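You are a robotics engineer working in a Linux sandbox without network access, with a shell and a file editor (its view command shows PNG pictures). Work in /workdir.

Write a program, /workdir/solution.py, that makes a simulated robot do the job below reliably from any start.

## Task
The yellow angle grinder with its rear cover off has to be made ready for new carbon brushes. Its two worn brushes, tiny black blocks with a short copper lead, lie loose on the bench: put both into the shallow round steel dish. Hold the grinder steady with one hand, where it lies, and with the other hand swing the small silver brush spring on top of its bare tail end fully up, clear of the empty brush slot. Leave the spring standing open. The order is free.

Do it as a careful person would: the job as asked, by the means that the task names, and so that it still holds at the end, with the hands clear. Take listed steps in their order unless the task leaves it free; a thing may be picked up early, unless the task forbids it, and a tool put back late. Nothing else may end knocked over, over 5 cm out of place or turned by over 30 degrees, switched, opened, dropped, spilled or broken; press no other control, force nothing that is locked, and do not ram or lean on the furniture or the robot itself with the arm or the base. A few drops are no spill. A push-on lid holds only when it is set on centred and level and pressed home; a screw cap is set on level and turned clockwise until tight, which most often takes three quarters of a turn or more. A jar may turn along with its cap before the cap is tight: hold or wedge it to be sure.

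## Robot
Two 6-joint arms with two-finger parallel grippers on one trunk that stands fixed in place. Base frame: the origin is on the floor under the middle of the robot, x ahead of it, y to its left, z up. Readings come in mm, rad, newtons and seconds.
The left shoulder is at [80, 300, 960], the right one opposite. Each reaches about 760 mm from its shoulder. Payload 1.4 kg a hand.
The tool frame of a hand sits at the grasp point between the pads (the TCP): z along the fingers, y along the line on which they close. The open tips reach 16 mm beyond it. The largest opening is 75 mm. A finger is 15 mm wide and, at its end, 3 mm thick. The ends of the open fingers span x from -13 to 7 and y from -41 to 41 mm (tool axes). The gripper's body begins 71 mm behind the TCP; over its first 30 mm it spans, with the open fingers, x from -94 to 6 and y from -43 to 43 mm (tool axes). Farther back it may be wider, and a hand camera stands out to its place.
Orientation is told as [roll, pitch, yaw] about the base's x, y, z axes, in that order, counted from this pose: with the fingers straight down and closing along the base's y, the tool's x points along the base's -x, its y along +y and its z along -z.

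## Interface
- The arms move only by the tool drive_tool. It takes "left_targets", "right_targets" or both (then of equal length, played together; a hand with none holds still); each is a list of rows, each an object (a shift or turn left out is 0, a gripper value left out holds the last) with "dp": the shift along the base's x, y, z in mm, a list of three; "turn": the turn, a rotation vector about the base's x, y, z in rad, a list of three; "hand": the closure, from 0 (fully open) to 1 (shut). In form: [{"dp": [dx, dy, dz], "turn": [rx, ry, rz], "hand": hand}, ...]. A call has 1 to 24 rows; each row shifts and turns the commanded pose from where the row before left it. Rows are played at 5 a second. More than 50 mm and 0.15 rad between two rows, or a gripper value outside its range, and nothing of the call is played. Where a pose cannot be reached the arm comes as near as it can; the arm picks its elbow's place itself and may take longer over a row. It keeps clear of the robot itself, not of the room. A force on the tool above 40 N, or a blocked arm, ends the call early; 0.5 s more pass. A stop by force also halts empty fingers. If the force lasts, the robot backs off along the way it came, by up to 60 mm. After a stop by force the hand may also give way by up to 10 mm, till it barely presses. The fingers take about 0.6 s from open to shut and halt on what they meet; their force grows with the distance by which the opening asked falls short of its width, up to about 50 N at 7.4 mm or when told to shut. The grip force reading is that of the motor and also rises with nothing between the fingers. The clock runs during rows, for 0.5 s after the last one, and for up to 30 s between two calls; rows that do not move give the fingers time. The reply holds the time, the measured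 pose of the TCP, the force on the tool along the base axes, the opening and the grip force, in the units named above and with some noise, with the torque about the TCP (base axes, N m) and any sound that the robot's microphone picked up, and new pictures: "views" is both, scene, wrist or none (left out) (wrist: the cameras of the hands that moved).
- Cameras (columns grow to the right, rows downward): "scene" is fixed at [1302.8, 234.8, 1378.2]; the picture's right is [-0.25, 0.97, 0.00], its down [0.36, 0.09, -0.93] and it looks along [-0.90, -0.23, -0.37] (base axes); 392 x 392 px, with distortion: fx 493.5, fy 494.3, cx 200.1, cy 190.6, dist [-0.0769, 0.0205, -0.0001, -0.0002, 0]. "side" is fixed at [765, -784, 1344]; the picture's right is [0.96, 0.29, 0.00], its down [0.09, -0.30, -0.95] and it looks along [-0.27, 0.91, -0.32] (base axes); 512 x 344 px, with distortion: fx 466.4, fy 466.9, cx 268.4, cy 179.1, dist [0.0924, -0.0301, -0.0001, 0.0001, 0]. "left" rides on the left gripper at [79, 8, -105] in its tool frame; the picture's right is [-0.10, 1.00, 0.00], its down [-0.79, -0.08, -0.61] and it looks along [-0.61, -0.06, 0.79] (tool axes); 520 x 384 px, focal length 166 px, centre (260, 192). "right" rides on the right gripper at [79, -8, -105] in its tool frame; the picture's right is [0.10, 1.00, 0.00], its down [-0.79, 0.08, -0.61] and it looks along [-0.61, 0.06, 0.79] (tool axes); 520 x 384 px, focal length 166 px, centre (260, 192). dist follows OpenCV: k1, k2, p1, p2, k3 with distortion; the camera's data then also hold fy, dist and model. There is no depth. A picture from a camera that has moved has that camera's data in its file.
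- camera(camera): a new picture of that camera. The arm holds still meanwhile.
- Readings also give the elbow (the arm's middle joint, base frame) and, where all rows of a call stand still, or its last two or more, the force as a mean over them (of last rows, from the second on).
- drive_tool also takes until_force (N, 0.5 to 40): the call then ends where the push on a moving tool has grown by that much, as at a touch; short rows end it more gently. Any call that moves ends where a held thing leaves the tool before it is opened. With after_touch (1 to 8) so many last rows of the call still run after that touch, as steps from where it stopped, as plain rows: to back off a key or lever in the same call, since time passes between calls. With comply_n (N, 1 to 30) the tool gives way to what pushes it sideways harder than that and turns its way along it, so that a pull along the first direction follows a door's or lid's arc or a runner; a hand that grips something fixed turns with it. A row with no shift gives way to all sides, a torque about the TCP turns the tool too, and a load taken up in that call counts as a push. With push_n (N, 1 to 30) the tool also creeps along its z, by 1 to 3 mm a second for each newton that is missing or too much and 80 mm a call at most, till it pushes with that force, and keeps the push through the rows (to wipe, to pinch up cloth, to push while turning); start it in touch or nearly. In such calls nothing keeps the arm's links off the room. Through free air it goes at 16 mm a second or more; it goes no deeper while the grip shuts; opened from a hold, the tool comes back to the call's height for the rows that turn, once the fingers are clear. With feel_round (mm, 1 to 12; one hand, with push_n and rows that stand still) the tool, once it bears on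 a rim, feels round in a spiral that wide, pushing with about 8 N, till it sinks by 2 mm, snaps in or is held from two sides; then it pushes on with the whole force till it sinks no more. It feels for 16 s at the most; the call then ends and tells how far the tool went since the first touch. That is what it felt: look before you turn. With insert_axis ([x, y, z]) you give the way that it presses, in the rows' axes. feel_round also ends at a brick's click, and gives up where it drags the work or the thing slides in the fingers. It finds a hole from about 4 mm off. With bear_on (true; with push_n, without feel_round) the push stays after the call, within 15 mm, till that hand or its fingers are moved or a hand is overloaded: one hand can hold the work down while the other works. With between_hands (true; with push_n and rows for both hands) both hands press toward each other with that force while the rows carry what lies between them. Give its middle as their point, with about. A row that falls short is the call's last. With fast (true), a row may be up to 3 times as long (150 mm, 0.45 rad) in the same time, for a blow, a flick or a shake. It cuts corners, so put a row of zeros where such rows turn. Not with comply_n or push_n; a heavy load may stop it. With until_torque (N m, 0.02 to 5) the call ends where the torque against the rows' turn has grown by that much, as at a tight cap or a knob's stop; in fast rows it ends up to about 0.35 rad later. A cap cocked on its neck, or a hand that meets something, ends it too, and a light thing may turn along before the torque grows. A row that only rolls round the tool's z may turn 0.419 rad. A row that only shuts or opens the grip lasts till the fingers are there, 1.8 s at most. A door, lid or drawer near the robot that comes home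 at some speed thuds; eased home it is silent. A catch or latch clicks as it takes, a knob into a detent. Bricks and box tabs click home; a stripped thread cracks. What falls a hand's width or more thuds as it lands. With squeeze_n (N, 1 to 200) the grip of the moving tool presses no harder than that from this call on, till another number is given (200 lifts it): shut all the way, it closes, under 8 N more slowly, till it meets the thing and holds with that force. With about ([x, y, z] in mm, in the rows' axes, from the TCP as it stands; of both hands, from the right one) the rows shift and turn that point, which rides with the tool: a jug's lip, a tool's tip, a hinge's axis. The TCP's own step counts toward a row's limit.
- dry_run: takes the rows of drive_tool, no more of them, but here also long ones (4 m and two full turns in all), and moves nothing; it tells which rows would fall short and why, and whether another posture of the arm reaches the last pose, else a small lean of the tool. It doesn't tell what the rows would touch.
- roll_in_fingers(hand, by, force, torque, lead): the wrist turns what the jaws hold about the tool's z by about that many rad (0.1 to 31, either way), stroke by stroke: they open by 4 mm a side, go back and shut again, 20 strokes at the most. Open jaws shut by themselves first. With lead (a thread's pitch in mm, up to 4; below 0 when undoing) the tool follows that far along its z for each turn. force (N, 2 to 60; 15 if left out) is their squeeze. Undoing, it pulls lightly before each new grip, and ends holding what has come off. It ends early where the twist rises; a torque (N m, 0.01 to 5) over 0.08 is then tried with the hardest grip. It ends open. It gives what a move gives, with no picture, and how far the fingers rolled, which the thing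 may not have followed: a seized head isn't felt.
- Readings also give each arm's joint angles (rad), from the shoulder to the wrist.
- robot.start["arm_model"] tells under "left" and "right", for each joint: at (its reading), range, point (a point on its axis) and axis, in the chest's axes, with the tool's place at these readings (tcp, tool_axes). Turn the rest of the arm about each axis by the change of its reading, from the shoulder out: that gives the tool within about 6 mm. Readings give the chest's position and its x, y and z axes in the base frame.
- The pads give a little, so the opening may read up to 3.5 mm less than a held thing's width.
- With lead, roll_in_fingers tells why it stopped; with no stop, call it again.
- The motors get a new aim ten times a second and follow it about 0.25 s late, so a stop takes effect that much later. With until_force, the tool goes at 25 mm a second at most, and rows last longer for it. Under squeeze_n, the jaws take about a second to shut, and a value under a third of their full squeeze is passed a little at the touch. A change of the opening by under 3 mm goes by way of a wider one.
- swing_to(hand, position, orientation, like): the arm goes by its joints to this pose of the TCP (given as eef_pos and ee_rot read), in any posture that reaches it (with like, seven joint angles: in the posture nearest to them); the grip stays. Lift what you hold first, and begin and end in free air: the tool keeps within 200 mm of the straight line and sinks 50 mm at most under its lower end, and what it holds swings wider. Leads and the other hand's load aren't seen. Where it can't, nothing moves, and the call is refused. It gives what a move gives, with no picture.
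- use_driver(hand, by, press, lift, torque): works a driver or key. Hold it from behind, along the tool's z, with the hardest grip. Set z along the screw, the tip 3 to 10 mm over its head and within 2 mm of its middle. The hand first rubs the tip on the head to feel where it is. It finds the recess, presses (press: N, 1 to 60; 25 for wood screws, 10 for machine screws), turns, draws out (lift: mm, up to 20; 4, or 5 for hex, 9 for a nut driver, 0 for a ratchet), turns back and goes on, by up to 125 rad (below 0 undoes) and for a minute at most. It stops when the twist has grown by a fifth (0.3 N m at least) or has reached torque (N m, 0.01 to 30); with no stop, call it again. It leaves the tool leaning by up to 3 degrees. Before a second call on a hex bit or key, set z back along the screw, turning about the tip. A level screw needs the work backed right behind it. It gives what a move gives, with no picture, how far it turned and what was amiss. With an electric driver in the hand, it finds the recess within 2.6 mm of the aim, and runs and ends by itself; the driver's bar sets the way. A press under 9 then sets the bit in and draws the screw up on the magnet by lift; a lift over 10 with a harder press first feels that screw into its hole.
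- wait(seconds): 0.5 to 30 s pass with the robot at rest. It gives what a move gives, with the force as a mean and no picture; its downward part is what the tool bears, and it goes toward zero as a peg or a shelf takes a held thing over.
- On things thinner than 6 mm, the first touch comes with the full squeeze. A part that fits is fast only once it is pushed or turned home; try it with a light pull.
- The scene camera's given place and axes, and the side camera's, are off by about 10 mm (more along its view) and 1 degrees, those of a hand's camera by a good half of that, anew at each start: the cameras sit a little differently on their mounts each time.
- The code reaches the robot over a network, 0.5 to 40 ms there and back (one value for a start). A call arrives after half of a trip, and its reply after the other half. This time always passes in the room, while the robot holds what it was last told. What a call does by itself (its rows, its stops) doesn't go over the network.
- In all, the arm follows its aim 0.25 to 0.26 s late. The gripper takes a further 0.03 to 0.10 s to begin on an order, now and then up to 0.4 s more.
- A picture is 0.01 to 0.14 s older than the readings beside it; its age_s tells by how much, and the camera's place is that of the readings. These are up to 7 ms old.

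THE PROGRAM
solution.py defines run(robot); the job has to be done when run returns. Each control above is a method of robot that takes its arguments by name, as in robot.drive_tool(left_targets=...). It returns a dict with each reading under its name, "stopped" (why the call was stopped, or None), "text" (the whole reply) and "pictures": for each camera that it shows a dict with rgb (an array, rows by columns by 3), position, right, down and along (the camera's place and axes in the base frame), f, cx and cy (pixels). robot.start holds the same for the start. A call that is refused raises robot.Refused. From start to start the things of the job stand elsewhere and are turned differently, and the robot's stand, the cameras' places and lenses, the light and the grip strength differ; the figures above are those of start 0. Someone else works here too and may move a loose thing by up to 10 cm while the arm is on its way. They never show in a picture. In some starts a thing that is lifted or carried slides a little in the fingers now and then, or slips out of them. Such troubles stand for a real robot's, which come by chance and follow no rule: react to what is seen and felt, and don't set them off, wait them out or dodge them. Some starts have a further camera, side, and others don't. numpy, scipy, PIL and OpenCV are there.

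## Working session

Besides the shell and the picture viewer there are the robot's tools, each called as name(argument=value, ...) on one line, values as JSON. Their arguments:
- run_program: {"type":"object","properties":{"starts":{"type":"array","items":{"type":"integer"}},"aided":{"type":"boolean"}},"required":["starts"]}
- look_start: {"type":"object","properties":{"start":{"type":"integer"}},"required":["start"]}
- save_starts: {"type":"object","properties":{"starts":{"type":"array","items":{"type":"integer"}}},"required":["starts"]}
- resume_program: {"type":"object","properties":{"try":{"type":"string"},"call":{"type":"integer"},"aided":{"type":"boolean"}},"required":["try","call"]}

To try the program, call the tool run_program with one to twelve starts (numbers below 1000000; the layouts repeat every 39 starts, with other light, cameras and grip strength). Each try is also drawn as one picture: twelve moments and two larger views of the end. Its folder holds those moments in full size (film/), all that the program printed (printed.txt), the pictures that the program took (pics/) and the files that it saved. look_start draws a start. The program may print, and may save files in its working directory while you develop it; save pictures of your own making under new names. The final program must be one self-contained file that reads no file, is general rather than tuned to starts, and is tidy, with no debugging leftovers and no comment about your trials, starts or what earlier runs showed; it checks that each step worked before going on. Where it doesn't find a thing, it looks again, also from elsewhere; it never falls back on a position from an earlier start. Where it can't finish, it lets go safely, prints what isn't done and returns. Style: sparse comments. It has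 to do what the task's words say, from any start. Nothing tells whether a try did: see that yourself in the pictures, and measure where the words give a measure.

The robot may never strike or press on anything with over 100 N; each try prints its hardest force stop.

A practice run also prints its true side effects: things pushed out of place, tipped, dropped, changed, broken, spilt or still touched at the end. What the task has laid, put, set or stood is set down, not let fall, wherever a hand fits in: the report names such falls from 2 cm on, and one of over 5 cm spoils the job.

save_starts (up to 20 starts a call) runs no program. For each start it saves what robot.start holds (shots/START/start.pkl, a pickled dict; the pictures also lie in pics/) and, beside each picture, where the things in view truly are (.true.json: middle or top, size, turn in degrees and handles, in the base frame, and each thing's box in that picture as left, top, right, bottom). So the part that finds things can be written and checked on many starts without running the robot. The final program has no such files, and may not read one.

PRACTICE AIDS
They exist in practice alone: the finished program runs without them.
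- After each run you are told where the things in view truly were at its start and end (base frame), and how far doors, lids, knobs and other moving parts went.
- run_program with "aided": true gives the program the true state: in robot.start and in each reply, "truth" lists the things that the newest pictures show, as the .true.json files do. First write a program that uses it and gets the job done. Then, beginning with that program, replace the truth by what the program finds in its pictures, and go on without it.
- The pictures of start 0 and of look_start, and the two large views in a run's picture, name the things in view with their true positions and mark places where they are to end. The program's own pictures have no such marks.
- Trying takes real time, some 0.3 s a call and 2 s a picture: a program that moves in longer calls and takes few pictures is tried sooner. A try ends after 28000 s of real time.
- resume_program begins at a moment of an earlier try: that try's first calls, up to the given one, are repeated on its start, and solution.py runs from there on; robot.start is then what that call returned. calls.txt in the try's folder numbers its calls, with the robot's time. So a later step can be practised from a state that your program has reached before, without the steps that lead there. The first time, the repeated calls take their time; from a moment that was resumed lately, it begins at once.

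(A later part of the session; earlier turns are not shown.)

```bash
cd /workdir; cat src/a_core.py src/b_room.py src/c_find.py
```

```text
"""Put the worn brushes into the dish, then hold the grinder and open its brush spring.

All lengths are in mm and all angles in rad.  The arms' readings are off by
several degrees, so each arm is calibrated against its own camera as it goes.
"""
import functools

import cv2
import numpy as np
from scipy import ndimage, signal, sparse
from scipy.optimize import least_squares, minimize
from scipy.sparse.csgraph import connected_components
from scipy.spatial import cKDTree
from scipy.spatial.transform import Rotation

UP = np.array([0.0, 0.0, 1.0])
FINGERS_DOWN = np.diag([-1.0, 1.0, -1.0])
MAX_OPENING, PUSH_OPENING, FINGER_SPHERES, UNKNOWNS = 75.0, 26.0, 46, 21
# Along a finger: z, half its thickness, and the x of its slanted edge.
FINGER_SECTIONS = [(13, 2, -7), (7, 2.5, -10), (0, 3.2, -13), (-8, 4, -20), (-17, 5, -30), (-27, 6.3, -42),
                   (-38, 7.7, -55), (-50, 9.2, -70), (-62, 11, -86)]
FINGERTIP_OUTLINE = np.array([[-5.5, 0, 14.3], [5.5, 0.3, 15.3], [5.5, 2.5, 15.3], [7.5, 6, -4.7]])

PINCH_POINT, PINCH_OPENINGS, TIP_END, TIP_HALF_WIDTH = np.array([0.5, 0, 12.0]), (12.0, 22.0), 15.5, 5.5
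DRAG_OPENING, DRAG_STROKE, DRAG_BOW = 30.0, 54.0, np.radians(7)
# The cost of a plan that cannot be carried out.
BARRED = 100.0

WORKSPACE = (260, -560), (900, 520)
# First looks of the right hand, mirrored for the left: bearing, reach and height; swing, lean and roll.
LOOKS = [(0.3, 350, 1120, -0.7, 1.3, -1.0), (0.1, 470, 1100, 0.6, 0.6, -1.2), (0.1, 510, 1110, 0.3, 0.6, -1.5),
         (0.0, 660, 1120, 0.5, 1.3, -1.1), (0.5, 540, 1110, -0.2, 0.8, -1.5), (0.45, 500, 1100, 0.0, 0.7, 0.0),
         (0.4, 510, 1120, -0.6, 0.7, 1.3), (0.7, 510, 1120, -0.3, 1.2, 1.5), (0.0, 380, 1110, 0.6, 0.7, 1.5)]
DISH_RADIUS, DISH_HEIGHT, DISH_FLOOR = 74.0, 41.0, 14.0
TRAVEL_GAP, RELEASE_HEIGHT, RELEASE_OPENING = 32.0, DISH_FLOOR + 16, 13.0
# Weights of the log colours, and the limits of their sum.
MATERIALS = {"brass": ([0.9, 0.7, -0.9], (-0.3, 1)), "brass on steel": ([0, 1, -1], (-0.1, 0.6)),
             "carbon": ([-1.2, -0.4, 0.6], (-0.1, 0.8)), "copper": ([1, -1.25, 0.25], (0, 1))}
# The brushes, from the middle of the terminal: the block's middle, its half size, and the course of the lead.
BRUSH_FORMS = [([-7.6, 0, -10.7], [4, 2.5, 2], [[-6.5, 0, -8.7], [-6.3, 0, -2.3], [-4.8, 0, -0.3], [-2.5, 0, 0]]),
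               ([-8.8, 0, -8.1], [5.3, 2.5, 4], [[-3.5, 0, -7.1], [-1.8, 0, -6.7], [-0.2, 0, -5.1], [0.2, 0, -2.5]])]
TERMINAL_HALF_SIZE, TERMINAL_WIDTH = np.array([1.9, 2.4, 1.9]), 5.4

# The grinder's frame: the origin is the top of the spring's post, y runs toward the gear head.
GRINDER_TILT, POST_HEIGHT = np.radians(8.6), 53.0
GRINDER_AXIS = np.array([-5.0, 0.0, -25.5])
BODY_SECTIONS = np.array([[-60, 17, 28], [-40, 18, 30], [-20, 20, 32], [15, 33, 33], [32, 33, 33],
                          [50, 33, 33], [68, 33, 33], [82, 33, 33], [114, 35, 42]], float)
BODY_END, HEAD_GRIP = 123.0, (-5, 182, -15)
SPRING_SHUT, SPRING_SWING, SPRING_LENGTH, SPRING_LEVEL = np.radians(-118.5), np.radians(80), 10.1, -0.5
SPRING_OPEN, PUSH_END, FINGERTIP_THICKNESS = np.radians(74), 7.3, 2.8
# Patches on top of the tail: x from and to, y from and to, z, and how much red they show.
HOLDER_PATCHES = [(-9, 0, -5.8, -5.7, -2.8, 1), (-9, 0, -15.8, -15.7, -2.8, 1), (-9, -8.9, -14.4, -6, -2.8, 1),
                  (-0.5, -0.4, -14.4, -6, -2.8, 1), (-7.15, -2, -13.8, -7, -2.8, 0), (-8.4, -1, -17.8, -17.7, -2.8, 0),
                  (-11, -10.9, -14.4, -6, -2.8, 0), (1.5, 1.6, -14.4, -6, -2.8, 0), (-0.3, 0, 0, 0.1, 0, 1)]
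TAIL_PATCHES = HOLDER_PATCHES + [(-18.5, -16, -26, 1, -4.3, 1), (6, 8.5, -22, 1, -4.3, 1), (-20, 10, -27.5, -26, -7, 1),
                                 (-13, 3, -22, -19, -6.8, 0), (-8, -4, -3, 0, -6, 0)]


class Failure(Exception):
    """A step could not be carried out."""


# ---------------------------------------------------------------- geometry

def turn(vector):
    return Rotation.from_rotvec(vector).as_matrix()


def turn_vector(matrix):
    return Rotation.from_matrix(matrix).as_rotvec()


def unit(v):
    return v / np.linalg.norm(v, axis=-1, keepdims=True)


def wrap(angle):
    return (angle + np.pi) % (2 * np.pi) - np.pi


def heading(angle):
    return np.stack([np.cos(angle), np.sin(angle), np.zeros_like(angle)], -1)


def skew(v):
    s = np.zeros(v.shape[:-1] + (3, 3))
    s[..., 0, 1], s[..., 0, 2], s[..., 1, 2] = -v[..., 2], v[..., 1], -v[..., 0]
    return s - np.swapaxes(s, -1, -2)


def grid(*axes):
    return np.stack(np.meshgrid(*axes, indexing="ij"), -1).reshape(-1, len(axes))


def box(middle, half_size, step):
    """Points that fill a box."""
    return middle + grid(*(np.linspace(-h, h, max(2, 1 + round(2 * h / step))) for h in half_size))


def polyline(corners):
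    return np.vstack([np.linspace(a, b, 4, endpoint=False) for a, b in zip(corners, corners[1:])])


def attitude(azimuth, lean, roll=0.0):
    """Tool axes with the fingers leaning out of the vertical toward the azimuth."""
    angles = np.stack(np.broadcast_arrays(azimuth, -np.asarray(lean), -np.asarray(roll)), -1)
    return Rotation.from_euler("ZYZ", angles).as_matrix() @ FINGERS_DOWN


# -------------------------------------------------------------------- arms

class Arm:
    """Kinematics of one arm, and what has been learnt about its errors."""

    BACKLASH = np.radians([0.13, 0, 0, 0, 0, 0])

    def __init__(self, start, name):
        self.name = name
        model = start["arm_model"][name]
        chest, axes = np.array(start["chest position"]), np.array(start["chest axes"])
        self.joints = [i for i, a in enumerate(model["axis"]) if np.any(a)]
        self.zero = np.array(model["at"])[self.joints]
        self.limits = np.array(model["range"])[self.joints]
        self.points = np.array(model["point"])[self.joints] @ axes + chest
        self.axes = unit(np.array(model["axis"])[self.joints] @ axes)
        self.tcp = np.array(model["tcp"]) @ axes + chest
        self.tool = turn(turn_vector((np.array(model["tool_axes"]) @ axes).T))
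        p, a = self.points, self.axes
        wrist = p[5] + a[5] * ((p[4] - p[5]) @ a[5])
        self.wrist_in_tool = (wrist - self.tcp) @ self.tool
        self.lengths = [np.linalg.norm(v) for v in (p[2] - p[1], p[3] - p[2], wrist - p[3])]
        self.shape_zero = self._shape(self.tcp, self.tool)[0]
        self.signs = np.sign([wrap(self._shape(*self.forward(self.zero + 0.05 * e)[:2])[0]
                                   - self.shape_zero) @ e for e in np.eye(6)])

        self.q, self.play = self.zero, np.zeros(6)
        self.read(start)
        self.play = np.zeros(6)
        picture = start["pictures"][name]
        position, rotation = self.forward(self.q)[:2]
        camera = turn(turn_vector(np.array([picture[k] for k in ("right", "down", "along")]).T))
        self.focal, self.centre = picture["f"], np.array([picture["cx"], picture["cy"]]) - 0.5
        self.picture_shape = picture["rgb"].shape[:2]
        self.lens_nominal = (picture["position"] - position) @ rotation, rotation.T @ camera
        # Joint offsets, sag under gravity, shift and turn of the camera on its mount, shift of the whole arm.
        self.calibration = np.zeros(UNKNOWNS)
        self.aim = self.home = self.q.copy()
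        self.way, self.gripping = np.zeros(6), False

    def read(self, reply):
        self.position = np.array(reply[self.name + "_eef_pos"])
        self.rotation = Rotation.from_euler("xyz", reply[self.name + "_ee_rot"]).as_matrix() @ FINGERS_DOWN
        self.opening = reply[self.name + "_gripper_width"]
        self.force = np.array(reply[self.name + "_force"])
        q = np.array(reply[self.name + "_joint angles"])[self.joints]
        position, rotation, points, axes = self.forward(q)
        jacobian = np.vstack([np.cross(axes, position - points).T / 0.1, axes.T / 1e-3, np.eye(6) / 1e-3])
        error = np.r_[(self.position - position) / 0.1, turn_vector(self.rotation @ rotation.T) / 1e-3, np.zeros(6)]
        q = q + np.linalg.lstsq(jacobian, error, rcond=None)[0]
        self.q, self.play = q, np.clip(self.play - (q - self.q), -self.BACKLASH, self.BACKLASH)

    def forward(self, q):
        """Tool position and axes, and each joint's point and axis."""
        rotation, shift, points, axes = np.eye(3), np.zeros(3), [], []
        for point, axis, step in zip(self.points, self.axes, turn(self.axes * (q - self.zero)[:, None])):
            points.append(rotation @ point + shift)
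            axes.append(rotation @ axis)
            shift = shift + rotation @ (point - step @ point)
            rotation = rotation @ step
        return rotation @ self.tcp + shift, rotation @ self.tool, np.array(points), np.array(axes)

    def _shape(self, position, rotation):
        """The six geometric angles of the arm for tool poses, and the cosine of the elbow's bend."""
        upper, fore, hand = self.lengths
        wrist = position + rotation @ self.wrist_in_tool - self.points[0]
        azimuth = np.arctan2(wrist[..., 1], wrist[..., 0])
        out, side = heading(azimuth), heading(azimuth + np.pi / 2)
        x, z = rotation[..., 0], rotation[..., 2]
        lean = np.arctan2((z * out).sum(-1), -z[..., 2])
        shoulder = self.points[1] - self.points[0]
        r = np.hypot(wrist[..., 0], wrist[..., 1]) - np.hypot(*shoulder[:2]) - hand * np.sin(lean)
        h = wrist[..., 2] - shoulder[2] + hand * np.cos(lean)
        stretch = (r * r + h * h - upper ** 2 - fore ** 2) / (2 * upper * fore)
        bend = np.arccos(np.clip(stretch, -1, 1))
        rise = np.arctan2(r, h) - np.arctan2(fore * np.sin(bend), upper + fore * np.cos(bend))
        across = unit(np.cross(side, z))
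        roll = np.arctan2((x * np.cross(z, across)).sum(-1), (x * across).sum(-1))
        swing = np.arcsin(np.clip((z * side).sum(-1), -1, 1))
        return np.stack([azimuth, rise, bend, np.pi - lean - rise - bend, swing, roll], -1), stretch

    def inverse(self, position, rotation):
        """Motor angles that truly bring the tool to these poses, and their margin to the arm's limits."""
        shape, stretch = self._shape(position - self.calibration[18:], rotation)
        q = self.zero + self.signs * wrap(shape - self.shape_zero) - self.calibration[:6] - self.play
        if q.ndim == 1:
            q = q - self.calibration[6:12] * self.levers(q)
        margin = np.minimum(q - self.limits[:, 0], self.limits[:, 1] - q).min(-1)
        return q, np.minimum(margin, (0.975 - stretch) * 2)

    def levers(self, q):
        """How strongly the hand's weight loads each joint."""
        position, rotation, points, axes = self.forward(q)
        load = np.cross(position + rotation @ [-45.0, 0.0, -110.0] - points, -UP)
        return (load * axes).sum(1) / [400, 400, 400, 130, 55, 55]

    def true_angles(self, q):
        return q + self.calibration[:6] + self.calibration[6:12] * self.levers(q) + self.play

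    def pose(self, q=None):
        position, rotation = self.forward(self.true_angles(self.q if q is None else q))[:2]
        return position + self.calibration[18:], rotation

    def locate(self, point):
        position, rotation = self.pose()
        return position + rotation @ point

    def lens(self):
        """The camera's place and axes in the tool frame."""
        place, axes = self.lens_nominal
        return place + self.calibration[12:15], axes @ turn(self.calibration[15:18])

    def free_mask(self, opening):
        """The part of the camera's picture that the hand itself does not hide."""
        mask, (place, axes) = np.full(self.picture_shape, 255, np.uint8), self.lens()
        finger = np.array([[8, -2, 18], [-8, -2, 18], [8, 5, 18], [12, 24, -62], [14, 22, -76], [-92, -4, -66]])
        parts = [grid([-95, 12], [-50, 50], [-88, -62]), grid([-80, -8], [-35, 35], [-150, -85])]
        for part in parts + [(finger + [0, opening / 2, 0]) * [1, side, 1] for side in (-1, 1)]:
            local = (part - place) @ axes
            pixels = local[:, :2] / np.maximum(local[:, 2:], 10) * self.focal + self.centre
            cv2.fillConvexPoly(mask, cv2.convexHull(pixels.round().astype(np.int32)), 0)
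        return mask

    def raised(self, q, angle):
        """The same posture, lifted at the shoulder."""
        return q - angle * self.signs[1] * np.eye(6)[1]

    def reach(self, point):
        return np.hypot(*(point - self.points[0])[:2])

    def azimuth(self, point):
        d = np.asarray(point) - self.points[0]
        return np.arctan2(d[..., 1], d[..., 0])


# ------------------------------------------------- pictures and calibration

class View:
    """A picture of a hand camera and the place it was taken from."""

    def __init__(self, arm, picture):
        self.arm, self.rgb, self.f, self.centre = arm, picture["rgb"], arm.focal, arm.centre
        self.q, self.opening, self.levers = arm.q + arm.play, arm.opening, arm.levers(arm.q)
        self.play = np.zeros(6)
        self.place()
        self.free = arm.free_mask(arm.opening)
        self.light = np.log(self.rgb.astype(np.float32).mean(2) + 10)

    def yellow(self):
        red, green, blue = cv2.split(self.rgb.astype(np.float32))
        return np.clip((np.minimum(red, 1.4 * green) - blue) / (red + 25) * 4 - 1.2, 0, 1)

    def contrast(self):
        """For each material, how much more like it each pixel is than its surroundings."""
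        ratio = np.log((self.rgb + np.float32(10)) / (cv2.medianBlur(self.rgb, 41) + np.float32(10)))
        return {name: (ratio @ np.float32(weights)).clip(*limits) for name, (weights, limits) in MATERIALS.items()}

    def foreign(self):
        """How surely each pixel shows something other than the bench around it."""
        small = cv2.resize(self.rgb, None, fx=0.25, fy=0.25, interpolation=cv2.INTER_AREA)
        bench = cv2.resize(cv2.medianBlur(small, 25), self.rgb.shape[1::-1])
        ratio = np.log((cv2.GaussianBlur(self.rgb.astype(np.float32), (0, 0), 0.6) + 4) / (bench + 4.0))
        blue, bright = ratio[..., 2] - ratio[..., 0], ratio.mean(2)
        sign = np.max([blue / 0.16, -blue / 0.35, np.abs(bright) / 0.8], 0).clip(0, 1)
        return ndimage.grey_closing(sign.astype(np.float32), 3)

    def place(self):
        """Update the pose; return its derivatives by the joints' play and by the calibration."""
        arm = self.arm
        q = self.q + arm.calibration[:6] + arm.calibration[6:12] * self.levers + self.play
        position, self.tool_rotation, points, axes = arm.forward(q)
        place, lens = arm.lens()
        self.tool_position, points = position + arm.calibration[18:], points + arm.calibration[18:]
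        self.position = self.tool_position + self.tool_rotation @ place
        self.rotation = self.tool_rotation @ lens
        by_joint = np.vstack([np.cross(axes, self.position - points).T, axes.T])
        by_mount = np.zeros((6, 6))
        by_mount[:3, :3], by_mount[3:, 3:] = self.tool_rotation, self.rotation
< truncated lines 292-585 >
...- self.bench
        wall = np.interp(height, [DISH_FLOOR, DISH_HEIGHT], [DISH_RADIUS - 13, DISH_RADIUS])
        return np.hypot(np.abs(radius - wall), np.maximum(height - DISH_HEIGHT, 0)) - 2

    def from_clutter(self, points):
        cells = (points - [*self.area.corner, self.bench + 4]) / self.STEP
        return ndimage.map_coordinates(self.distance, np.moveaxis(cells, -1, 0), order=1, mode="nearest")

    def on_bench(self, point):
        return ndimage.map_coordinates(self.bare, np.c_[(point[:2] - self.area.corner) / self.STEP], order=0)[0] > 0.15

    def gaps(self, points, allowance=0):
        return np.min([self.from_grinder(points), self.from_dish(points), self.from_clutter(points) + allowance], 0)

    def in_sight(self, target, eyes):
        """Whether nothing stands between the target and each of the eyes."""
        return self.gaps(target + unit(eyes - target)[:, None] * np.c_[np.arange(24, 110, 6)]).min(1) > 3
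# ------------------------------------------------------------ finding things

def climb(score, best, steps, rounds=8, tries=150):
    """Maximise a score, which takes many guesses at once, by ever smaller random steps."""
    rng = np.random.default_rng(0)
    for k in range(rounds):
        guesses = np.vstack([best, best + rng.normal(size=(tries, len(best))) * steps * 0.65 ** k])
        scores = score(guesses)
        best = guesses[scores.argmax()]
    return best, scores.max()


def peaks(image, area, spacing, count):
    """The cells of the highest local maxima."""
    cells = np.argwhere(image == ndimage.maximum_filter(image, int(spacing / area.step) | 1))
    return [tuple(c) for c in cells[np.argsort(-image[tuple(cells.T)])[:count]]]


def blend(views, image, area, height, prior=0.1, treat=lambda plane: plane):
    """The mean of the views' images on a level plane; near and steep views count most."""
    total, weights = 0, prior
    for view in views:
        plane, seen = view.on_plane(image(view), area, height)
        drop = max(view.position[2] - height, 1)
        distance = np.hypot(area.distance(view.position), drop)
        weight = cv2.erode(seen.astype(np.uint8), np.ones((5, 5))) * drop / distance * (200 / distance) ** 2
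        total, weights = total + treat(plane) * weight, weights + weight
    return total / weights


def find_dish(views, area, bench):
    """The middle of the dish's rim, and the share of the rim that shows as an edge."""
    def edges(plane):
        across, along = np.gradient(area.blur(plane, 1.5), area.step)
        slope = across + 1j * along
        return slope ** 2 / (area.blur(np.abs(slope) ** 2, 3) + 1e-4)

    reach = (DISH_RADIUS + 6) // area.step * area.step
    offset = Area([-reach] * 2, [reach] * 2, area.step).xy @ [1, 1j]
    ring = np.exp(-(np.abs(offset) - DISH_RADIUS) ** 2 / 8)
    ring = ring * np.exp(-2j * np.angle(offset)) / ring.sum()
    best = (None, 0)
    for height in bench + DISH_HEIGHT + np.arange(-4, 5, 2):
        score = signal.fftconvolve(blend(views, lambda v: v.light, area, height, treat=edges), ring, "same").real
        if score.max() > best[1]:
            best = np.r_[area.xy.reshape(-1, 2)[score.argmax()], height], score.max()
    return best


def grinder_axes(yaw):
    return Rotation.from_euler("ZX", np.stack([yaw, np.full_like(yaw, GRINDER_TILT)], -1)).as_matrix()


def on_grinder(pose, points):
    """Points of the grinder's own frame in the room, for one or many poses (x, y, z, yaw)."""
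    return np.asarray(points) @ np.swapaxes(grinder_axes(pose[..., 3]), -1, -2) + pose[..., None, :3]


def body_score(views, poses, gap):
    """How well the yellow in the pictures ends at the outline that the grinder's body would have."""
    y, inner, outer = BODY_SECTIONS.T
    middles = on_grinder(poses, np.outer(np.r_[y, BODY_END], [0, 1, 0]) + GRINDER_AXIS)
    axis, total, weights = grinder_axes(poses[:, 3])[:, None, :, 1], 0, 1.0
    for view in views:
        side = np.cross(axis, view.position - middles)
        distance, side = np.linalg.norm(side, axis=-1, keepdims=True), unit(side)
        facing, pairs = np.cross(side, axis), []
        for radius, end in ((inner - gap, -gap), (outer + gap, gap)):
            cosine = np.minimum(radius[:, None] / distance[:, :-1], 1)
            near = middles[:, :-1] + radius[:, None] * cosine * facing[:, :-1]
            wide = radius[:, None] * np.sqrt(1 - cosine ** 2) * side[:, :-1]
            flange = middles[:, -1:] + end * axis + 35 * facing[:, -1:] + np.c_[[-15, -5, 5, 15]] * side[:, -1:]
            pairs.append(np.hstack([near + wide, near - wide, flange]))
        yellow, seen = view.sample(np.array(pairs), view.yellow)
        weight = seen.all(0) * (200 / np.linalg.norm(pairs[0] - view.position, axis=-1)) ** 2
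        total, weights = total + weight * (yellow[0] - yellow[1]), weights + weight
    return (total / weights).mean(1)


def find_grinder(views, area, bench):
    """The pose of the grinder by its yellow body, and how well it fits."""
    yellow = area.blur(blend(views, lambda v: v.yellow, area, bench + 55), 15)
    fits = []
    for cell in peaks(yellow, area, 80, 4):
        along, yaw = grid([20, 50, 80, 110], np.arange(-np.pi, np.pi, 0.2)).T
        guesses = np.c_[np.r_[area.xy[cell], bench + POST_HEIGHT] - along[:, None] * heading(yaw + np.pi / 2), yaw]
        for guess in guesses[np.argsort(-body_score(views, guesses, 14))[:4]]:
            fits.append(climb(lambda poses: body_score(views, poses, 10), guess, [12, 12, 0, 0.12], 4, 60))
    pose = max(fits, key=lambda fit: fit[1])[0]
    return climb(lambda poses: body_score(views, poses, 2.5), pose, [4, 4, 2, 0.04])


def tail_score(views, poses, patches):
    """How well the red in the pictures correlates with that of patches on the tail."""
    points = [grid(np.arange(x0, x1, 1.2), np.arange(y0, y1, 1.2), [z], [red]) for x0, x1, y0, y1, z, red in patches]
    points, expected = np.hsplit(np.vstack(points), [3])
    total = 0
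    for view in views:
        red, seen = view.sample(on_grinder(poses, points), np.sqrt(view.rgb[..., 0], dtype=np.float32))
        count = seen.sum(1, keepdims=True) + 1e-6
        a, b = (seen * (v - (v * seen).sum(1, keepdims=True) / count) for v in (red, expected.T))
        total = total + (a * b).sum(1) / np.sqrt((a * a).sum(1) * (b * b).sum(1) + 1e-6) * seen.mean(1)
    return total / len(views)


def fit_tail(views, pose, doubt=5.0):
    """The grinder's pose from close pictures of its brush holder, and how well the holder fits."""
    pose = climb(lambda poses: tail_score(views, poses, TAIL_PATCHES), pose, [doubt, doubt, 2, 0], 5, 400)[0]
    return climb(lambda poses: tail_score(views, poses, HOLDER_PATCHES), pose, [0.8, 0.8, 0.8, 0], 6)


def spring_angle(views, pose):
    """How far the spring stands open, by the silver line of its arm, and how clearly that line shows."""
    angles = np.radians(np.arange(-6.0, 87))
    out, across = heading(SPRING_SHUT + angles)[:, None], heading(SPRING_SHUT + angles + np.pi / 2)[:, None]
    line, total = out * np.c_[np.arange(4.5, SPRING_LENGTH, 0.7)] + SPRING_LEVEL * UP, 0
    for view in views:
        own = climb(lambda poses: tail_score([view], poses, HOLDER_PATCHES), pose, [0.7, 0.7, 0, 0], 5, 60)[0]
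        (middle, *beside), seen = view.sample(on_grinder(own, np.array([line + k * across for k in (0, -1.6, 1.6)])),
                                              np.log(view.rgb[..., 2] + np.float32(25)))
        total = total + (seen.all(0) * (middle - np.max(beside, 0))).mean(1)
    return angles[total.argmax()], total.max() / len(views)


def spots(image, area, size, reach, rank):
    """How far the image stands out from a ring round each cell, of which the highest rank - 1 places may be taken."""
    image = area.blur(image, size)
    shifts = np.round(reach * heading(np.arange(12) * np.pi / 6)[:, :2] / area.step)
    ring = np.sort([ndimage.shift(image, shift, order=0, mode="nearest") for shift in shifts], 0)
    return image - ring[-rank].clip(0)


def find_brushes(views, area, bench, count=8):
    """Places where a brass terminal shows beside a carbon block, as (score, terminal), the best first."""
    heights = bench + np.arange(2, 17, 1.5)
    brass = np.array([spots(blend(views, lambda v: v.contrast["brass"], area, h, 0.2), area, 1, 8, 1) for h in heights])
    carbon = spots(blend(views, lambda v: v.contrast["carbon"], area, bench + 2.5, 0.2), area, 1.5, 11, 2)
    alone = (1.1 - 1.5 * area.blur(blend(views, lambda v: v.yellow, area, bench + 10), 12)).clip(0.2, 1)
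    found = []
    for cell in peaks(brass.max(0), area, 18, 8 * count):
        column, block = brass[(...,) + cell], carbon[area.distance(area.xy[cell]) < 14].max()
        score = np.sqrt(max(column.max(), 0) * max(block, 0)) * alone[cell]
        found.append((score, np.r_[area.xy[cell], heights[column.argmax()]]))
    return sorted(found, key=lambda f: -f[0])[:count]


def placed(poses, points):
    """Points of a thing in the room, for one or many poses (x, y, z, yaw, pitch, roll)."""
    return points @ np.swapaxes(Rotation.from_euler("ZYX", poses[..., 3:]).as_matrix(), -1, -2) + poses[..., None, :3]


def brush_score(views, poses, form):
    """How well the pictures show a brush of this form at the poses."""
    def shown(points, image):
        values, seen = map(np.array, zip(*(view.sample(placed(poses, points), image(view)) for view in views)))
        return np.where(seen, values, np.nan)

    middle, half_size, lead = map(np.array, form)
    block = np.nan_to_num(np.fmin.reduce(shown(box(middle, half_size - 0.5, 1.7), lambda v: v.foreign)) - 0.75).mean(1)
    terminal = shown(box(0, TERMINAL_HALF_SIZE - 0.4, 1.3), lambda v: v.contrast["brass"] + 0.5 * v.foreign)
    copper = shown(polyline(lead), lambda v: v.contrast["copper"])
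    return (block * (0.6 + half_size.prod() / 70) + np.nan_to_num(terminal).mean((0, 2))
            + 2.5 * np.nan_to_num(copper).mean((0, 2)))


def carve(views, points):
    """How surely each point is solid: in no picture does the bench show behind it."""
    foreign, seen = map(np.array, zip(*(view.sample(points, view.foreign) for view in views)))
    return np.where(seen, foreign, 1).min(0) * (seen.sum(0) >= 2)


class Brush:
    """A brush as fitted to close pictures, how much the thing is like one, and the solid points of things near it."""

    def __init__(self, views, place, bench):
        self.brass, terminal = find_brushes(views, Area(place - 30, place + 30, 0.5), bench, 3)[0]
        points = box(np.r_[terminal[:2], bench + 10], [25, 25, 8.75], 1.25)
        solid = carve(views, points)
        near = (solid > 0.6) & (np.linalg.norm(points - terminal, axis=1) < 3.5)
        self._fit(views, points[near].mean(0) if near.sum() > 8 else terminal, bench)
        distance, raised = cKDTree(self.points).query(points)[0], points[:, 2] > self.floor + 2.5
        self.others = points[(solid > 0.95) & (distance > 3.5) & raised]

        # Other things have brass tabs too, but on a bulky body and with no copper lead.
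        shell = raised & (np.abs(distance - 5) < 1.5) & (np.linalg.norm(points - self.grips[1], axis=1) < 12)
        bulk = (solid[shell] > 0.6).sum() / max(shell.sum(), 1)
        lead = points[np.abs(np.linalg.norm(points - self.terminal, axis=1) - 4.7) < 2.3]
        copper = np.sort([np.multiply(*view.sample(lead, view.contrast["copper"])) for view in views], 0)[-2].max()
        block = carve(views, box(self.grips[1], [1.5] * 3, 1.5)).mean()
        signs = block / 0.7, copper / 0.08, (0.17 + min(copper, 0.15) - bulk) / 0.12
        self.likeness = self.brass * np.clip(min(signs), 0, 1) ** 2
        print("[%.2f bulk %.2f copper %.2f block %.2f]" % (self.brass, bulk, copper, block), end=" ")  #dbg

        # Where a brush leans on something, only its terminal can be told from that thing.
        self.leaning = bulk > 0.1
        if self.leaning:
            self.grips, self.points = self.grips[[0, 0]], box(self.terminal, TERMINAL_HALF_SIZE, 2)
            self.others = points[(solid > 0.95) & (np.linalg.norm(points - self.terminal, axis=1) > 4.5) & raised]

    def _fit(self, views, terminal, bench):
        angles = np.arange(24) * np.pi / 12
        rests = np.vstack([grid(angles, angles, [0]), grid(angles, [0], [-np.pi / 2, np.pi / 2])])
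        fits = []
        for form in BRUSH_FORMS:
            middle, half_size, lead = form
            outline = np.vstack([box(0, TERMINAL_HALF_SIZE, 4), box(middle, half_size, 3),
                                 polyline(lead) + [0, 0.8, 0], polyline(lead) - [0, 0.8, 0]])
            poses = np.c_[np.tile(terminal, (len(rests), 1)), rests]
            afloat = np.abs(placed(poses, outline)[..., 2].min(1) - bench)
            poses = poses[afloat <= max(7, afloat.min())]
            for pose in poses[np.argsort(0.17 * (poses[:, 4] != 0) - brush_score(views, poses, form))[:3]]:
                pose, fit = climb(lambda p: brush_score(views, p, form), pose, [0.7, 0.7, 0.7, 0.1, 0, 0], 5, 60)
                fits.append((fit - 0.17 * (pose[4] != 0), pose, form, outline))
        _, self.pose, self.form, outline = max(fits, key=lambda fit: fit[0])
        self.terminal, self.points = self.pose[:3], placed(self.pose, outline)
        self.grips = placed(self.pose, np.array([[0, 0, 0], self.form[0]]))
        self.floor = (2 * self.points[:, 2].min() + bench) / 3

    def sight(self, view):
        """How far from its place the brush shows, across the line of sight, and how clearly."""
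        along = unit(self.terminal - view.position)
        side = unit(np.cross(along, view.rotation[:, 1]))
        across = np.c_[[side, np.cross(along, side)], np.zeros((2, 3))]

        def score(shifts):
            return brush_score([view], self.pose + shifts @ across, self.form)

        shifts = grid(np.arange(-6, 6.1), np.arange(-6, 6.1))
        shift, fit = climb(score, shifts[score(shifts).argmax()], 0.5, 4, 40)
        return shift @ across[:, :3], fit


def count_terminals(views, dish, bench):
    """The number of brass terminals that show in the dish."""
    points = grid(np.arange(-66.0, 67), np.arange(-66.0, 67), np.arange(1, 20, 1.5))
    points = points[np.hypot(*points.T[:2]) < 66] + [*dish[:2], bench + DISH_FLOOR]
    blurs = [1.1 * view.f / np.linalg.norm(view.position - dish) for view in views]
    brass = np.array([np.multiply(*view.sample(points, cv2.GaussianBlur(view.contrast["brass on steel"], (0, 0), blur)))
                      for view, blur in zip(views, blurs)])
    for count in range(2):
        score = (brass.mean(0) + np.sort(brass, 0)[-2]) / 2
        print("%.2f" % score.max(), (points[score.argmax()] - dish).round(), end=" ")  #dbg
        if score.max() < 0.18:
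            return count
        best = points[score.argmax()]
        for values, view in zip(brass, views):
            values[np.linalg.norm(np.cross(points - best, unit(best - view.position)), axis=1) < 7] = 0
    return 2
```

```bash
cd /workdir; sed -n 285,501p src/a_core.py; cat src/b_room.py
```

```text
        place, lens = arm.lens()
        self.tool_position, points = position + arm.calibration[18:], points + arm.calibration[18:]
        self.position = self.tool_position + self.tool_rotation @ place
        self.rotation = self.tool_rotation @ lens
        by_joint = np.vstack([np.cross(axes, self.position - points).T, axes.T])
        by_mount = np.zeros((6, 6))
        by_mount[:3, :3], by_mount[3:, 3:] = self.tool_rotation, self.rotation
        return by_joint, np.hstack([by_joint, by_joint * self.levers, by_mount, np.eye(6, 3)])

    def project(self, points):
        local = (points - self.position) @ self.rotation
        depth = np.maximum(local[..., 2:], 1e-3)
        return local[..., :2] / depth * self.f + self.centre

    def rays(self, pixels):
        plane = (pixels - self.centre) / self.f
        return unit(np.concatenate([plane, np.ones_like(plane[..., :1])], -1) @ self.rotation.T)

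    def sample(self, points, image=None):
        """Values of the picture at these points, and whether each point is in sight."""
        pixels = self.project(points).astype(np.float32)
        flat = pixels.reshape(-1, 2)
        padded = np.pad(flat, ((0, -len(flat) % 1024), (0, 0))).reshape(-1, 1024, 2)
        image = self.rgb if image is None else image
        values = cv2.remap(image, padded, None, cv2.INTER_LINEAR, borderMode=cv2.BORDER_REPLICATE)
        seen = cv2.remap(self.free, padded, None, cv2.INTER_LINEAR).ravel()[:len(flat)] == 255
        values = values.reshape((-1,) + image.shape[2:])[:len(flat)]
        return values.reshape(pixels.shape[:-1] + image.shape[2:]), seen.reshape(pixels.shape[:-1])

    def on_plane(self, image, area, height):
        """The picture as it falls on a level area (rows along x), and where that area is in sight."""
        (x, y), step = area.corner, area.step
        to_room = np.array([[0, step, x], [step, 0, y], [0, 0, height]]) - np.outer(self.position, UP)
        lens = np.array([[self.f, 0, self.centre[0]], [0, self.f, self.centre[1]], [0, 0, 1]])
        warp = lens @ self.rotation.T @ to_room
        values, free = (cv2.warpPerspective(i, warp, area.shape[::-1], flags=cv2.INTER_LINEAR | cv2.WARP_INVERSE_MAP)
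                        for i in (image, self.free))
        rows, columns = np.ogrid[:area.shape[0], :area.shape[1]]
        return values, (free == 255) & (warp[2, 0] * columns + warp[2, 1] * rows + warp[2, 2] > 15)


class Area:
    """A grid of cells over the bench."""

    def __init__(self, low, high, step):
        self.corner, self.step = np.array(low[:2], float), step
        self.shape = tuple(int(n) + 1 for n in (np.array(high[:2]) - self.corner) / step)
        self.xy = self.corner + step * np.moveaxis(np.indices(self.shape), 0, -1)

    def distance(self, point):
        return np.hypot(self.xy[..., 0] - point[0], self.xy[..., 1] - point[1])

    def blur(self, image, size):
        return cv2.GaussianBlur(np.asarray(image, np.float32), (0, 0), size / self.step)


class Survey:
    """Bundle adjustment of features, camera poses and the arms' calibration."""

    PLAY = np.radians([0.07, 0.04, 0.04, 0.06, 0.1, 0.1])
    SPREAD = np.r_[np.radians([0.8, 0.7, 0.7, 3.5, 2, 2.5]), np.radians([1e-3, 0.4, 0.3, 0.4, 0.2, 0.1]),
                   5, 5, 5, np.radians([0.6, 0.6, 0.2]), 20, 20, 20]

    def __init__(self, arms):
        self.arms = arms
        self.sift = cv2.SIFT_create(1500, contrastThreshold=0.012, edgeThreshold=8, enable_precise_upscale=True)
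        self.mean = np.zeros(UNKNOWNS * len(arms))
        self.information = np.diag(np.tile(self.SPREAD, len(arms)) ** -2.0)
        self.views, self.links, self.first = [], [], [0]
        # The room's frame is the one in which the two arms' turns and shifts at the base cancel out.
        base = np.eye(UNKNOWNS)[[0, 18, 19, 20]]
        self._observe(np.hstack([base * np.c_[[1000 * arm.axes[0, 2], 1, 1, 1]] for arm in arms]), np.zeros(4), 0.1)

    def add(self, view):
        grey = cv2.cvtColor(view.rgb, cv2.COLOR_RGB2GRAY)
        grey = (255 * (grey / 255.0) ** 0.7).astype(np.uint8)
        keys, words = self.sift.detectAndCompute(grey, cv2.erode(view.free, np.ones((21, 21), np.uint8)))
        view.pixels = np.array([k.pt for k in keys]).reshape(-1, 2)
        view.words = np.sqrt(words / words.sum(1, keepdims=True)) if keys else np.zeros((0, 128))
        gaps = [np.linalg.norm(v.position - view.position) + 150 * np.linalg.norm(v.rotation - view.rotation)
                for v in self.views]
        for i in np.argsort(gaps)[:8]:
            self.links.append(self._match(self.views[i], view) + [self.first[i], self.first[-1]])
        self.views.append(view)
        self.first.append(self.first[-1] + len(view.pixels))

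    def sight_fingers(self, arm):
        """Pin the camera on its mount by where the open fingertips show in its pictures."""
        views = [v for v in self.views if v.arm is arm and v.opening > MAX_OPENING - 2]
        bright = np.percentile([v.rgb.mean(2) for v in views], 80, axis=0)
        image = ndimage.gaussian_filter(np.log(np.minimum(bright, np.percentile(bright, 60)) + 10), 0.7)
        view, k = views[0], UNKNOWNS * self.arms.index(arm) + 12
        shifts = grid(np.arange(-7, 7, 0.1), np.arange(-7, 7, 0.1))
        for side in (-1, 1):
            outline = (FINGERTIP_OUTLINE + [0, MAX_OPENING / 2, 0]) * [1, side, 1]
            corners = view.project(view.tool_position + outline @ view.tool_rotation.T)
            contrast = np.zeros(len(shifts))
            for a, b in zip(corners, corners[1:]):
                normal = unit((b - a)[::-1] * [1, -1])
                normal *= np.sign(normal @ (a + b - 2 * corners.mean(0)))
                for point in np.linspace(a, b, 9)[1:-1]:
                    outside, inside = (ndimage.map_coordinates(image, (point + n + shifts).T[::-1], order=1)
                                       for n in (normal, -normal))
                    contrast += (outside - inside) / 21
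            if contrast.max() < 0.12:
                continue
            place, axes = arm.lens()
            local = (outline[1] - place) @ axes
            by_local = np.c_[np.eye(2), -local[:2] / local[2]] * view.f / local[2]
            jacobian = np.zeros((2, len(self.mean)))
            jacobian[:, k:k + 6] = by_local @ np.hstack([-axes.T, skew(local)])
            self._observe(jacobian, shifts[contrast.argmax()], 0.4)

    def level(self, slope):
        """Use the knowledge that the bench, which shows with this slope, is level."""
        jacobian = np.zeros((2, len(self.mean)))
        for view in self.views:
            k = UNKNOWNS * self.arms.index(view.arm)
            jacobian[:, k:k + UNKNOWNS] += view.place()[1][3:5] / len(self.views)
        self._observe(jacobian, np.array([-slope[1], slope[0]]), 0.001)

    def _observe(self, jacobian, error, spread):
        error = error + jacobian @ (np.concatenate([arm.calibration for arm in self.arms]) - self.mean)
        self.information = self.information + jacobian.T @ jacobian / spread ** 2
        self.mean = self.mean + np.linalg.solve(self.information, jacobian.T @ error / spread ** 2)

    @staticmethod
    def _match(a, b):
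        none = np.zeros((0, 2), int)
        if min(len(a.words), len(b.words)) < 15:
            return none
        likeness = a.words @ b.words.T
        second, best = np.partition(likeness, -2, axis=1)[:, -2:].T
        j = likeness.argmax(1)
        i = np.nonzero((likeness.argmax(0)[j] == np.arange(len(j))) & (1 - best < 0.62 * (1 - second)) & (best > 0.9))[0]
        j = j[i]
        ra, rb, base = a.rays(a.pixels[i]), b.rays(b.pixels[j]), b.position - a.position
        plausible = np.linalg.norm(ra - rb, axis=1) < 0.15 + np.linalg.norm(base) / 50
        if np.linalg.norm(base) > 30:
            plausible &= (np.abs((unit(np.cross(base, ra)) * rb).sum(1)) < 0.15) & ((ra - rb) @ unit(base) > -0.15)
        i, j = i[plausible], j[plausible]
        if len(i) < 15:
            return none
        _, good = cv2.findEssentialMat((a.pixels[i] - a.centre) / a.f, (b.pixels[j] - b.centre) / b.f,
                                       np.eye(3), cv2.RANSAC, 0.999, 1 / a.f)
        return none if good is None or good.sum() < 14 else np.c_[i, j][good.ravel() > 0]

    def _tracks(self):
        """For each sighting of a feature: its view, its track and its pixel."""
        links, total = np.vstack(self.links), self.first[-1]
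        label = connected_components(sparse.coo_matrix((np.ones(len(links)), links.T), (total, total)), False)[1]
        view = np.repeat(np.arange(len(self.views)), np.diff(self.first))
        keep = np.unique(label * len(self.views) + view, return_index=True)[1]
        keep = keep[np.bincount(label[keep])[label[keep]] >= 2]
        track = np.unique(label[keep], return_inverse=True)[1]
        return view[keep], track, np.vstack([(v.pixels - v.centre) / v.f for v in self.views])[keep]

    def solve(self, rounds=4, doubt=1.5):
        """Refine everything; doubt is the pixel error still believed in the first round."""
        views, n = self.views, len(self.views)
        if not sum(map(len, self.links)):
            return
        index, track, seen = self._tracks()
        count, focal = track.max() + 1, views[0].f
        anchor = np.unique(track, return_index=True)[1]
        origin = np.array([v.position for v in views])[index[anchor]]
        basis = np.array([v.rotation for v in views])[index[anchor]]
        # Each feature is a direction from its first camera and an inverse depth.
        state = np.c_[seen[anchor], np.full(count, 1e-3)]

        def blocks(jacobian, columns, width):
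            return sparse.bsr_matrix((jacobian, columns, np.arange(len(columns) + 1)),
                                     shape=(2 * len(columns), width * jacobian.shape[2])).tocsr()

        for step in range(-3, rounds):
            chain = np.zeros((6 * n, 6 * n + len(self.mean)))
            for i, v in enumerate(views):
                k, rows = 6 * n + UNKNOWNS * self.arms.index(v.arm), slice(6 * i, 6 * i + 6)
                chain[rows, rows], chain[rows, k:k + UNKNOWNS] = v.place()
            axes = np.array([v.rotation.T for v in views])[index]
            base = origin[track] - np.array([v.position for v in views])[index]
            by_state = np.concatenate([basis[track][:, :, :2], base[:, :, None]], 2)
            ray = np.einsum("nij,nj->ni", by_state, state[track]) + basis[track][:, :, 2]
            local = np.einsum("nij,nj->ni", axes, ray)
            depth = np.maximum(local[:, 2:], 0.05)
            error = (seen - local[:, :2] / depth) * focal
            size = np.linalg.norm(error, axis=1)
            scale = max(0.6, doubt * 0.7 ** step) * (30 if step == -3 else 1)
            weight = ((local[:, 2] > 0.05) / np.sqrt(1 + (size / scale) ** 2) / 0.4)[:, None]
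            by_ray = (axes[:, :2] - local[:, :2, None] / depth[:, None] * axes[:, 2:]) * (weight * focal / depth)[:, None]
            by_point, residual = by_ray @ by_state, (error * weight).ravel()
            normal = np.tile(np.diag([1.0, 1.0, 1e4]), (count, 1, 1))
            np.add.at(normal, track, by_point.transpose(0, 2, 1) @ by_point)
            inverse = sparse.bsr_matrix((np.linalg.inv(normal), np.arange(count), np.arange(count + 1))).tocsr()
            points = blocks(by_point, track, count)
            pull = points.T @ residual
            if step >= 0:
                cameras = blocks(np.concatenate([-by_ray * state[track, 2, None, None], by_ray @ skew(ray)], 2), index, n)
                mixed = cameras.T @ points
                reduced = (cameras.T @ cameras - mixed @ inverse @ mixed.T).toarray()
                prior = np.diag(np.r_[np.tile(self.PLAY, n) ** -2.0, np.zeros(len(self.mean))])
                prior[6 * n:, 6 * n:] = self.information
                away = np.concatenate([v.play for v in views] + [arm.calibration for arm in self.arms])
                away[6 * n:] -= self.mean
                covariance = np.linalg.inv(chain.T @ reduced @ chain + prior)
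                change = covariance @ (chain.T @ (cameras.T @ residual - mixed @ (inverse @ pull)) - prior @ away)
                pull = pull - mixed.T @ (chain @ change)
                for v, d in zip(views, change[:6 * n].reshape(-1, 6)):
                    v.play += d
                for arm, d in zip(self.arms, change[6 * n:].reshape(-1, UNKNOWNS)):
                    arm.calibration += d
            state += (inverse @ pull).reshape(-1, 3)
            state[:, 2] = state[:, 2].clip(-1e-4, 0.04)

        for v in views:
            v.place()
            v.support = int(((index == views.index(v)) & (size < 1)).sum())  #dbg
# ---------------------------------------------------------------- the bench

def sweep_planes(views, area, heights):
    """For each cell the height at which the pictures agree best, and how well they agree there."""
    scores = []
    for height in heights:
        total, squares, count, count_squares = np.zeros((4,) + area.shape, np.float32)
        for view in views:
            image, seen = view.on_plane(view.light, area, height)
            steepness = np.clip(1.5 - area.distance(view.position) / max(view.position[2] - height, 1) / 2, 0, 1)
            weight = cv2.erode(seen.astype(np.uint8), np.ones((7, 7))) * steepness.astype(np.float32)
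            detail = area.blur(image, 1.6) - area.blur(image, 6)
            detail *= weight / np.sqrt(area.blur(detail ** 2, 6) + 1e-5)
            total += detail
            squares += detail ** 2
            count += weight
            count_squares += weight ** 2
        scores.append(area.blur(total ** 2 - squares, 5) / (area.blur(count ** 2 - count_squares, 5) + 1.5))
    scores = np.array(scores)
    best = scores.argmax(0).clip(1, len(heights) - 2)
    below, peak, above = (np.take_along_axis(scores, best[None] + k, 0)[0] for k in (-1, 0, 1))
    between = (above - below) / np.maximum(4 * peak - 2 * above - 2 * below, 1e-6)
    agreement = np.where(scores.max(0) > peak, 0, peak - scores.min(0).clip(0))
    return heights[best] + between.clip(-1, 1) * (heights[1] - heights[0]), agreement


def fit_bench(views, area, heights):
    """The height of the bench in the middle of the area, and its slope."""
    relief, score = sweep_planes(views, area, heights)
    sure = score > 0.25
    if sure.mean() < 0.03:
        raise Failure("the bench is not to be seen")
    relief, design = relief[sure], np.c_[np.ones(sure.sum()), area.xy[sure] - area.xy.mean((0, 1))]
    votes = [(np.abs(relief - height) < 5).sum() for height in heights]
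    plane = np.array([heights[np.argmax(votes)], 0, 0])
    for scale in (6, 5, 4, 3, 2, 2, 1.5, 1.5, 1, 1, 1):
        weight = 1 / (1 + ((design @ plane - relief) / scale) ** 2)
        plane = np.linalg.lstsq(design * weight[:, None], relief * weight, rcond=None)[0]
    return plane[0], plane[1:]


def hand_spheres(arm, opening):
    """Spheres that cover the hand (tool frame: x, y, z, radius), those of the fingers first."""
    finger = np.array([[x, radius, z, radius] for z, radius, edge in FINGER_SECTIONS
                       for x in np.linspace(edge + radius, 7 - radius, 2 + (z < -10))])
    fingers = ((finger + [0, opening / 2, 0, 0])[:, None] * [[1, 1, 1, 1], [1, -1, 1, 1]]).reshape(-1, 4)
    camera = arm.lens()[0]
    rest = [[-44, 0, -125, 40], [*arm.wrist_in_tool, 42], [*(camera + [3, 0, -4]), 17],
            [*(camera - [25, 0, 10]), 11], [*(camera - [50, 0, 15]), 11]]
    return np.vstack([fingers, grid([-74, -44, -14], [-24, 0, 24], [-90], [22]), rest])


class Room:
    """What stands on the bench, and how far the hands are from it."""

    STEP, LEVELS = 4.0, 44

    def __init__(self, views, bench, dish, grinder):
        self.bench, self.dish, self.grinder = bench, dish, grinder
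        self.area = Area(*WORKSPACE, self.STEP)
        fine = Area(*WORKSPACE, self.STEP / 2)
        relief, score = sweep_planes(views, fine, bench + np.arange(-8, 104, 4.0))
        self.bare = fine.blur((score > 0.25) & (np.abs(relief - bench) < 5), 20)[::2, ::2]
        relief = np.where(score > 0.25, relief - bench, 0)
        patches = ndimage.label((relief > 5) & (ndimage.morphological_gradient(relief, 3) < 5))[0]
        solid = ndimage.binary_dilation((patches > 0) & (np.bincount(patches.ravel())[patches] > 35))
        relief = ndimage.maximum_filter(np.where(solid, relief, 0), 2)[::2, ::2][:self.area.shape[0], :self.area.shape[1]]
        yellow = blend(views, lambda v: v.yellow, self.area, bench + 45) > 0.65
        relief = np.maximum(relief, 70 * ndimage.binary_opening(yellow, iterations=3))
        tops = np.dstack([self.area.xy, bench + relief])
        modelled = (self.area.distance(dish) < DISH_RADIUS + 14) | (self.from_grinder(tops) < 22)
        self.relief = np.where(modelled, 0, relief)
        free = self.relief[..., None] < 4 + self.STEP * np.arange(self.LEVELS)
        self.distance = ndimage.distance_transform_edt(free, self.STEP).astype(np.float32)

    def from_grinder(self, points):
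        local = (points - self.grinder[:3]) @ grinder_axes(self.grinder[3]) - GRINDER_AXIS
        x, y, z = np.moveaxis(local, -1, 0)
        distances = [np.maximum(np.hypot(x, z) - radius, np.maximum(a - y, y - b))
                     for a, b, radius in ((-80, 0, 25), (0, 100, 33), (100, 205, 41))]
        return np.min(distances + [np.maximum(np.hypot(x, y - 175) - 64, z + 18)], 0)

    def from_dish(self, points):
        radius, height = np.linalg.norm(points[..., :2] - self.dish[:2], axis=-1), points[..., 2] - self.bench
        wall = np.interp(height, [DISH_FLOOR, DISH_HEIGHT], [DISH_RADIUS - 13, DISH_RADIUS])
        return np.hypot(np.abs(radius - wall), np.maximum(height - DISH_HEIGHT, 0)) - 2

    def from_clutter(self, points):
        cells = (points - [*self.area.corner, self.bench + 4]) / self.STEP
        return ndimage.map_coordinates(self.distance, np.moveaxis(cells, -1, 0), order=1, mode="nearest")

    def on_bench(self, point):
        return ndimage.map_coordinates(self.bare, np.c_[(point[:2] - self.area.corner) / self.STEP], order=0)[0] > 0.15

    def gaps(self, points, allowance=0):
        return np.min([self.from_grinder(points), self.from_dish(points), self.from_clutter(points) + allowance], 0)

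    def in_sight(self, target, eyes):
        """Whether nothing stands between the target and each of the eyes."""
        return self.gaps(target + unit(eyes - target)[:, None] * np.c_[np.arange(24, 110, 6)]).min(1) > 3
```

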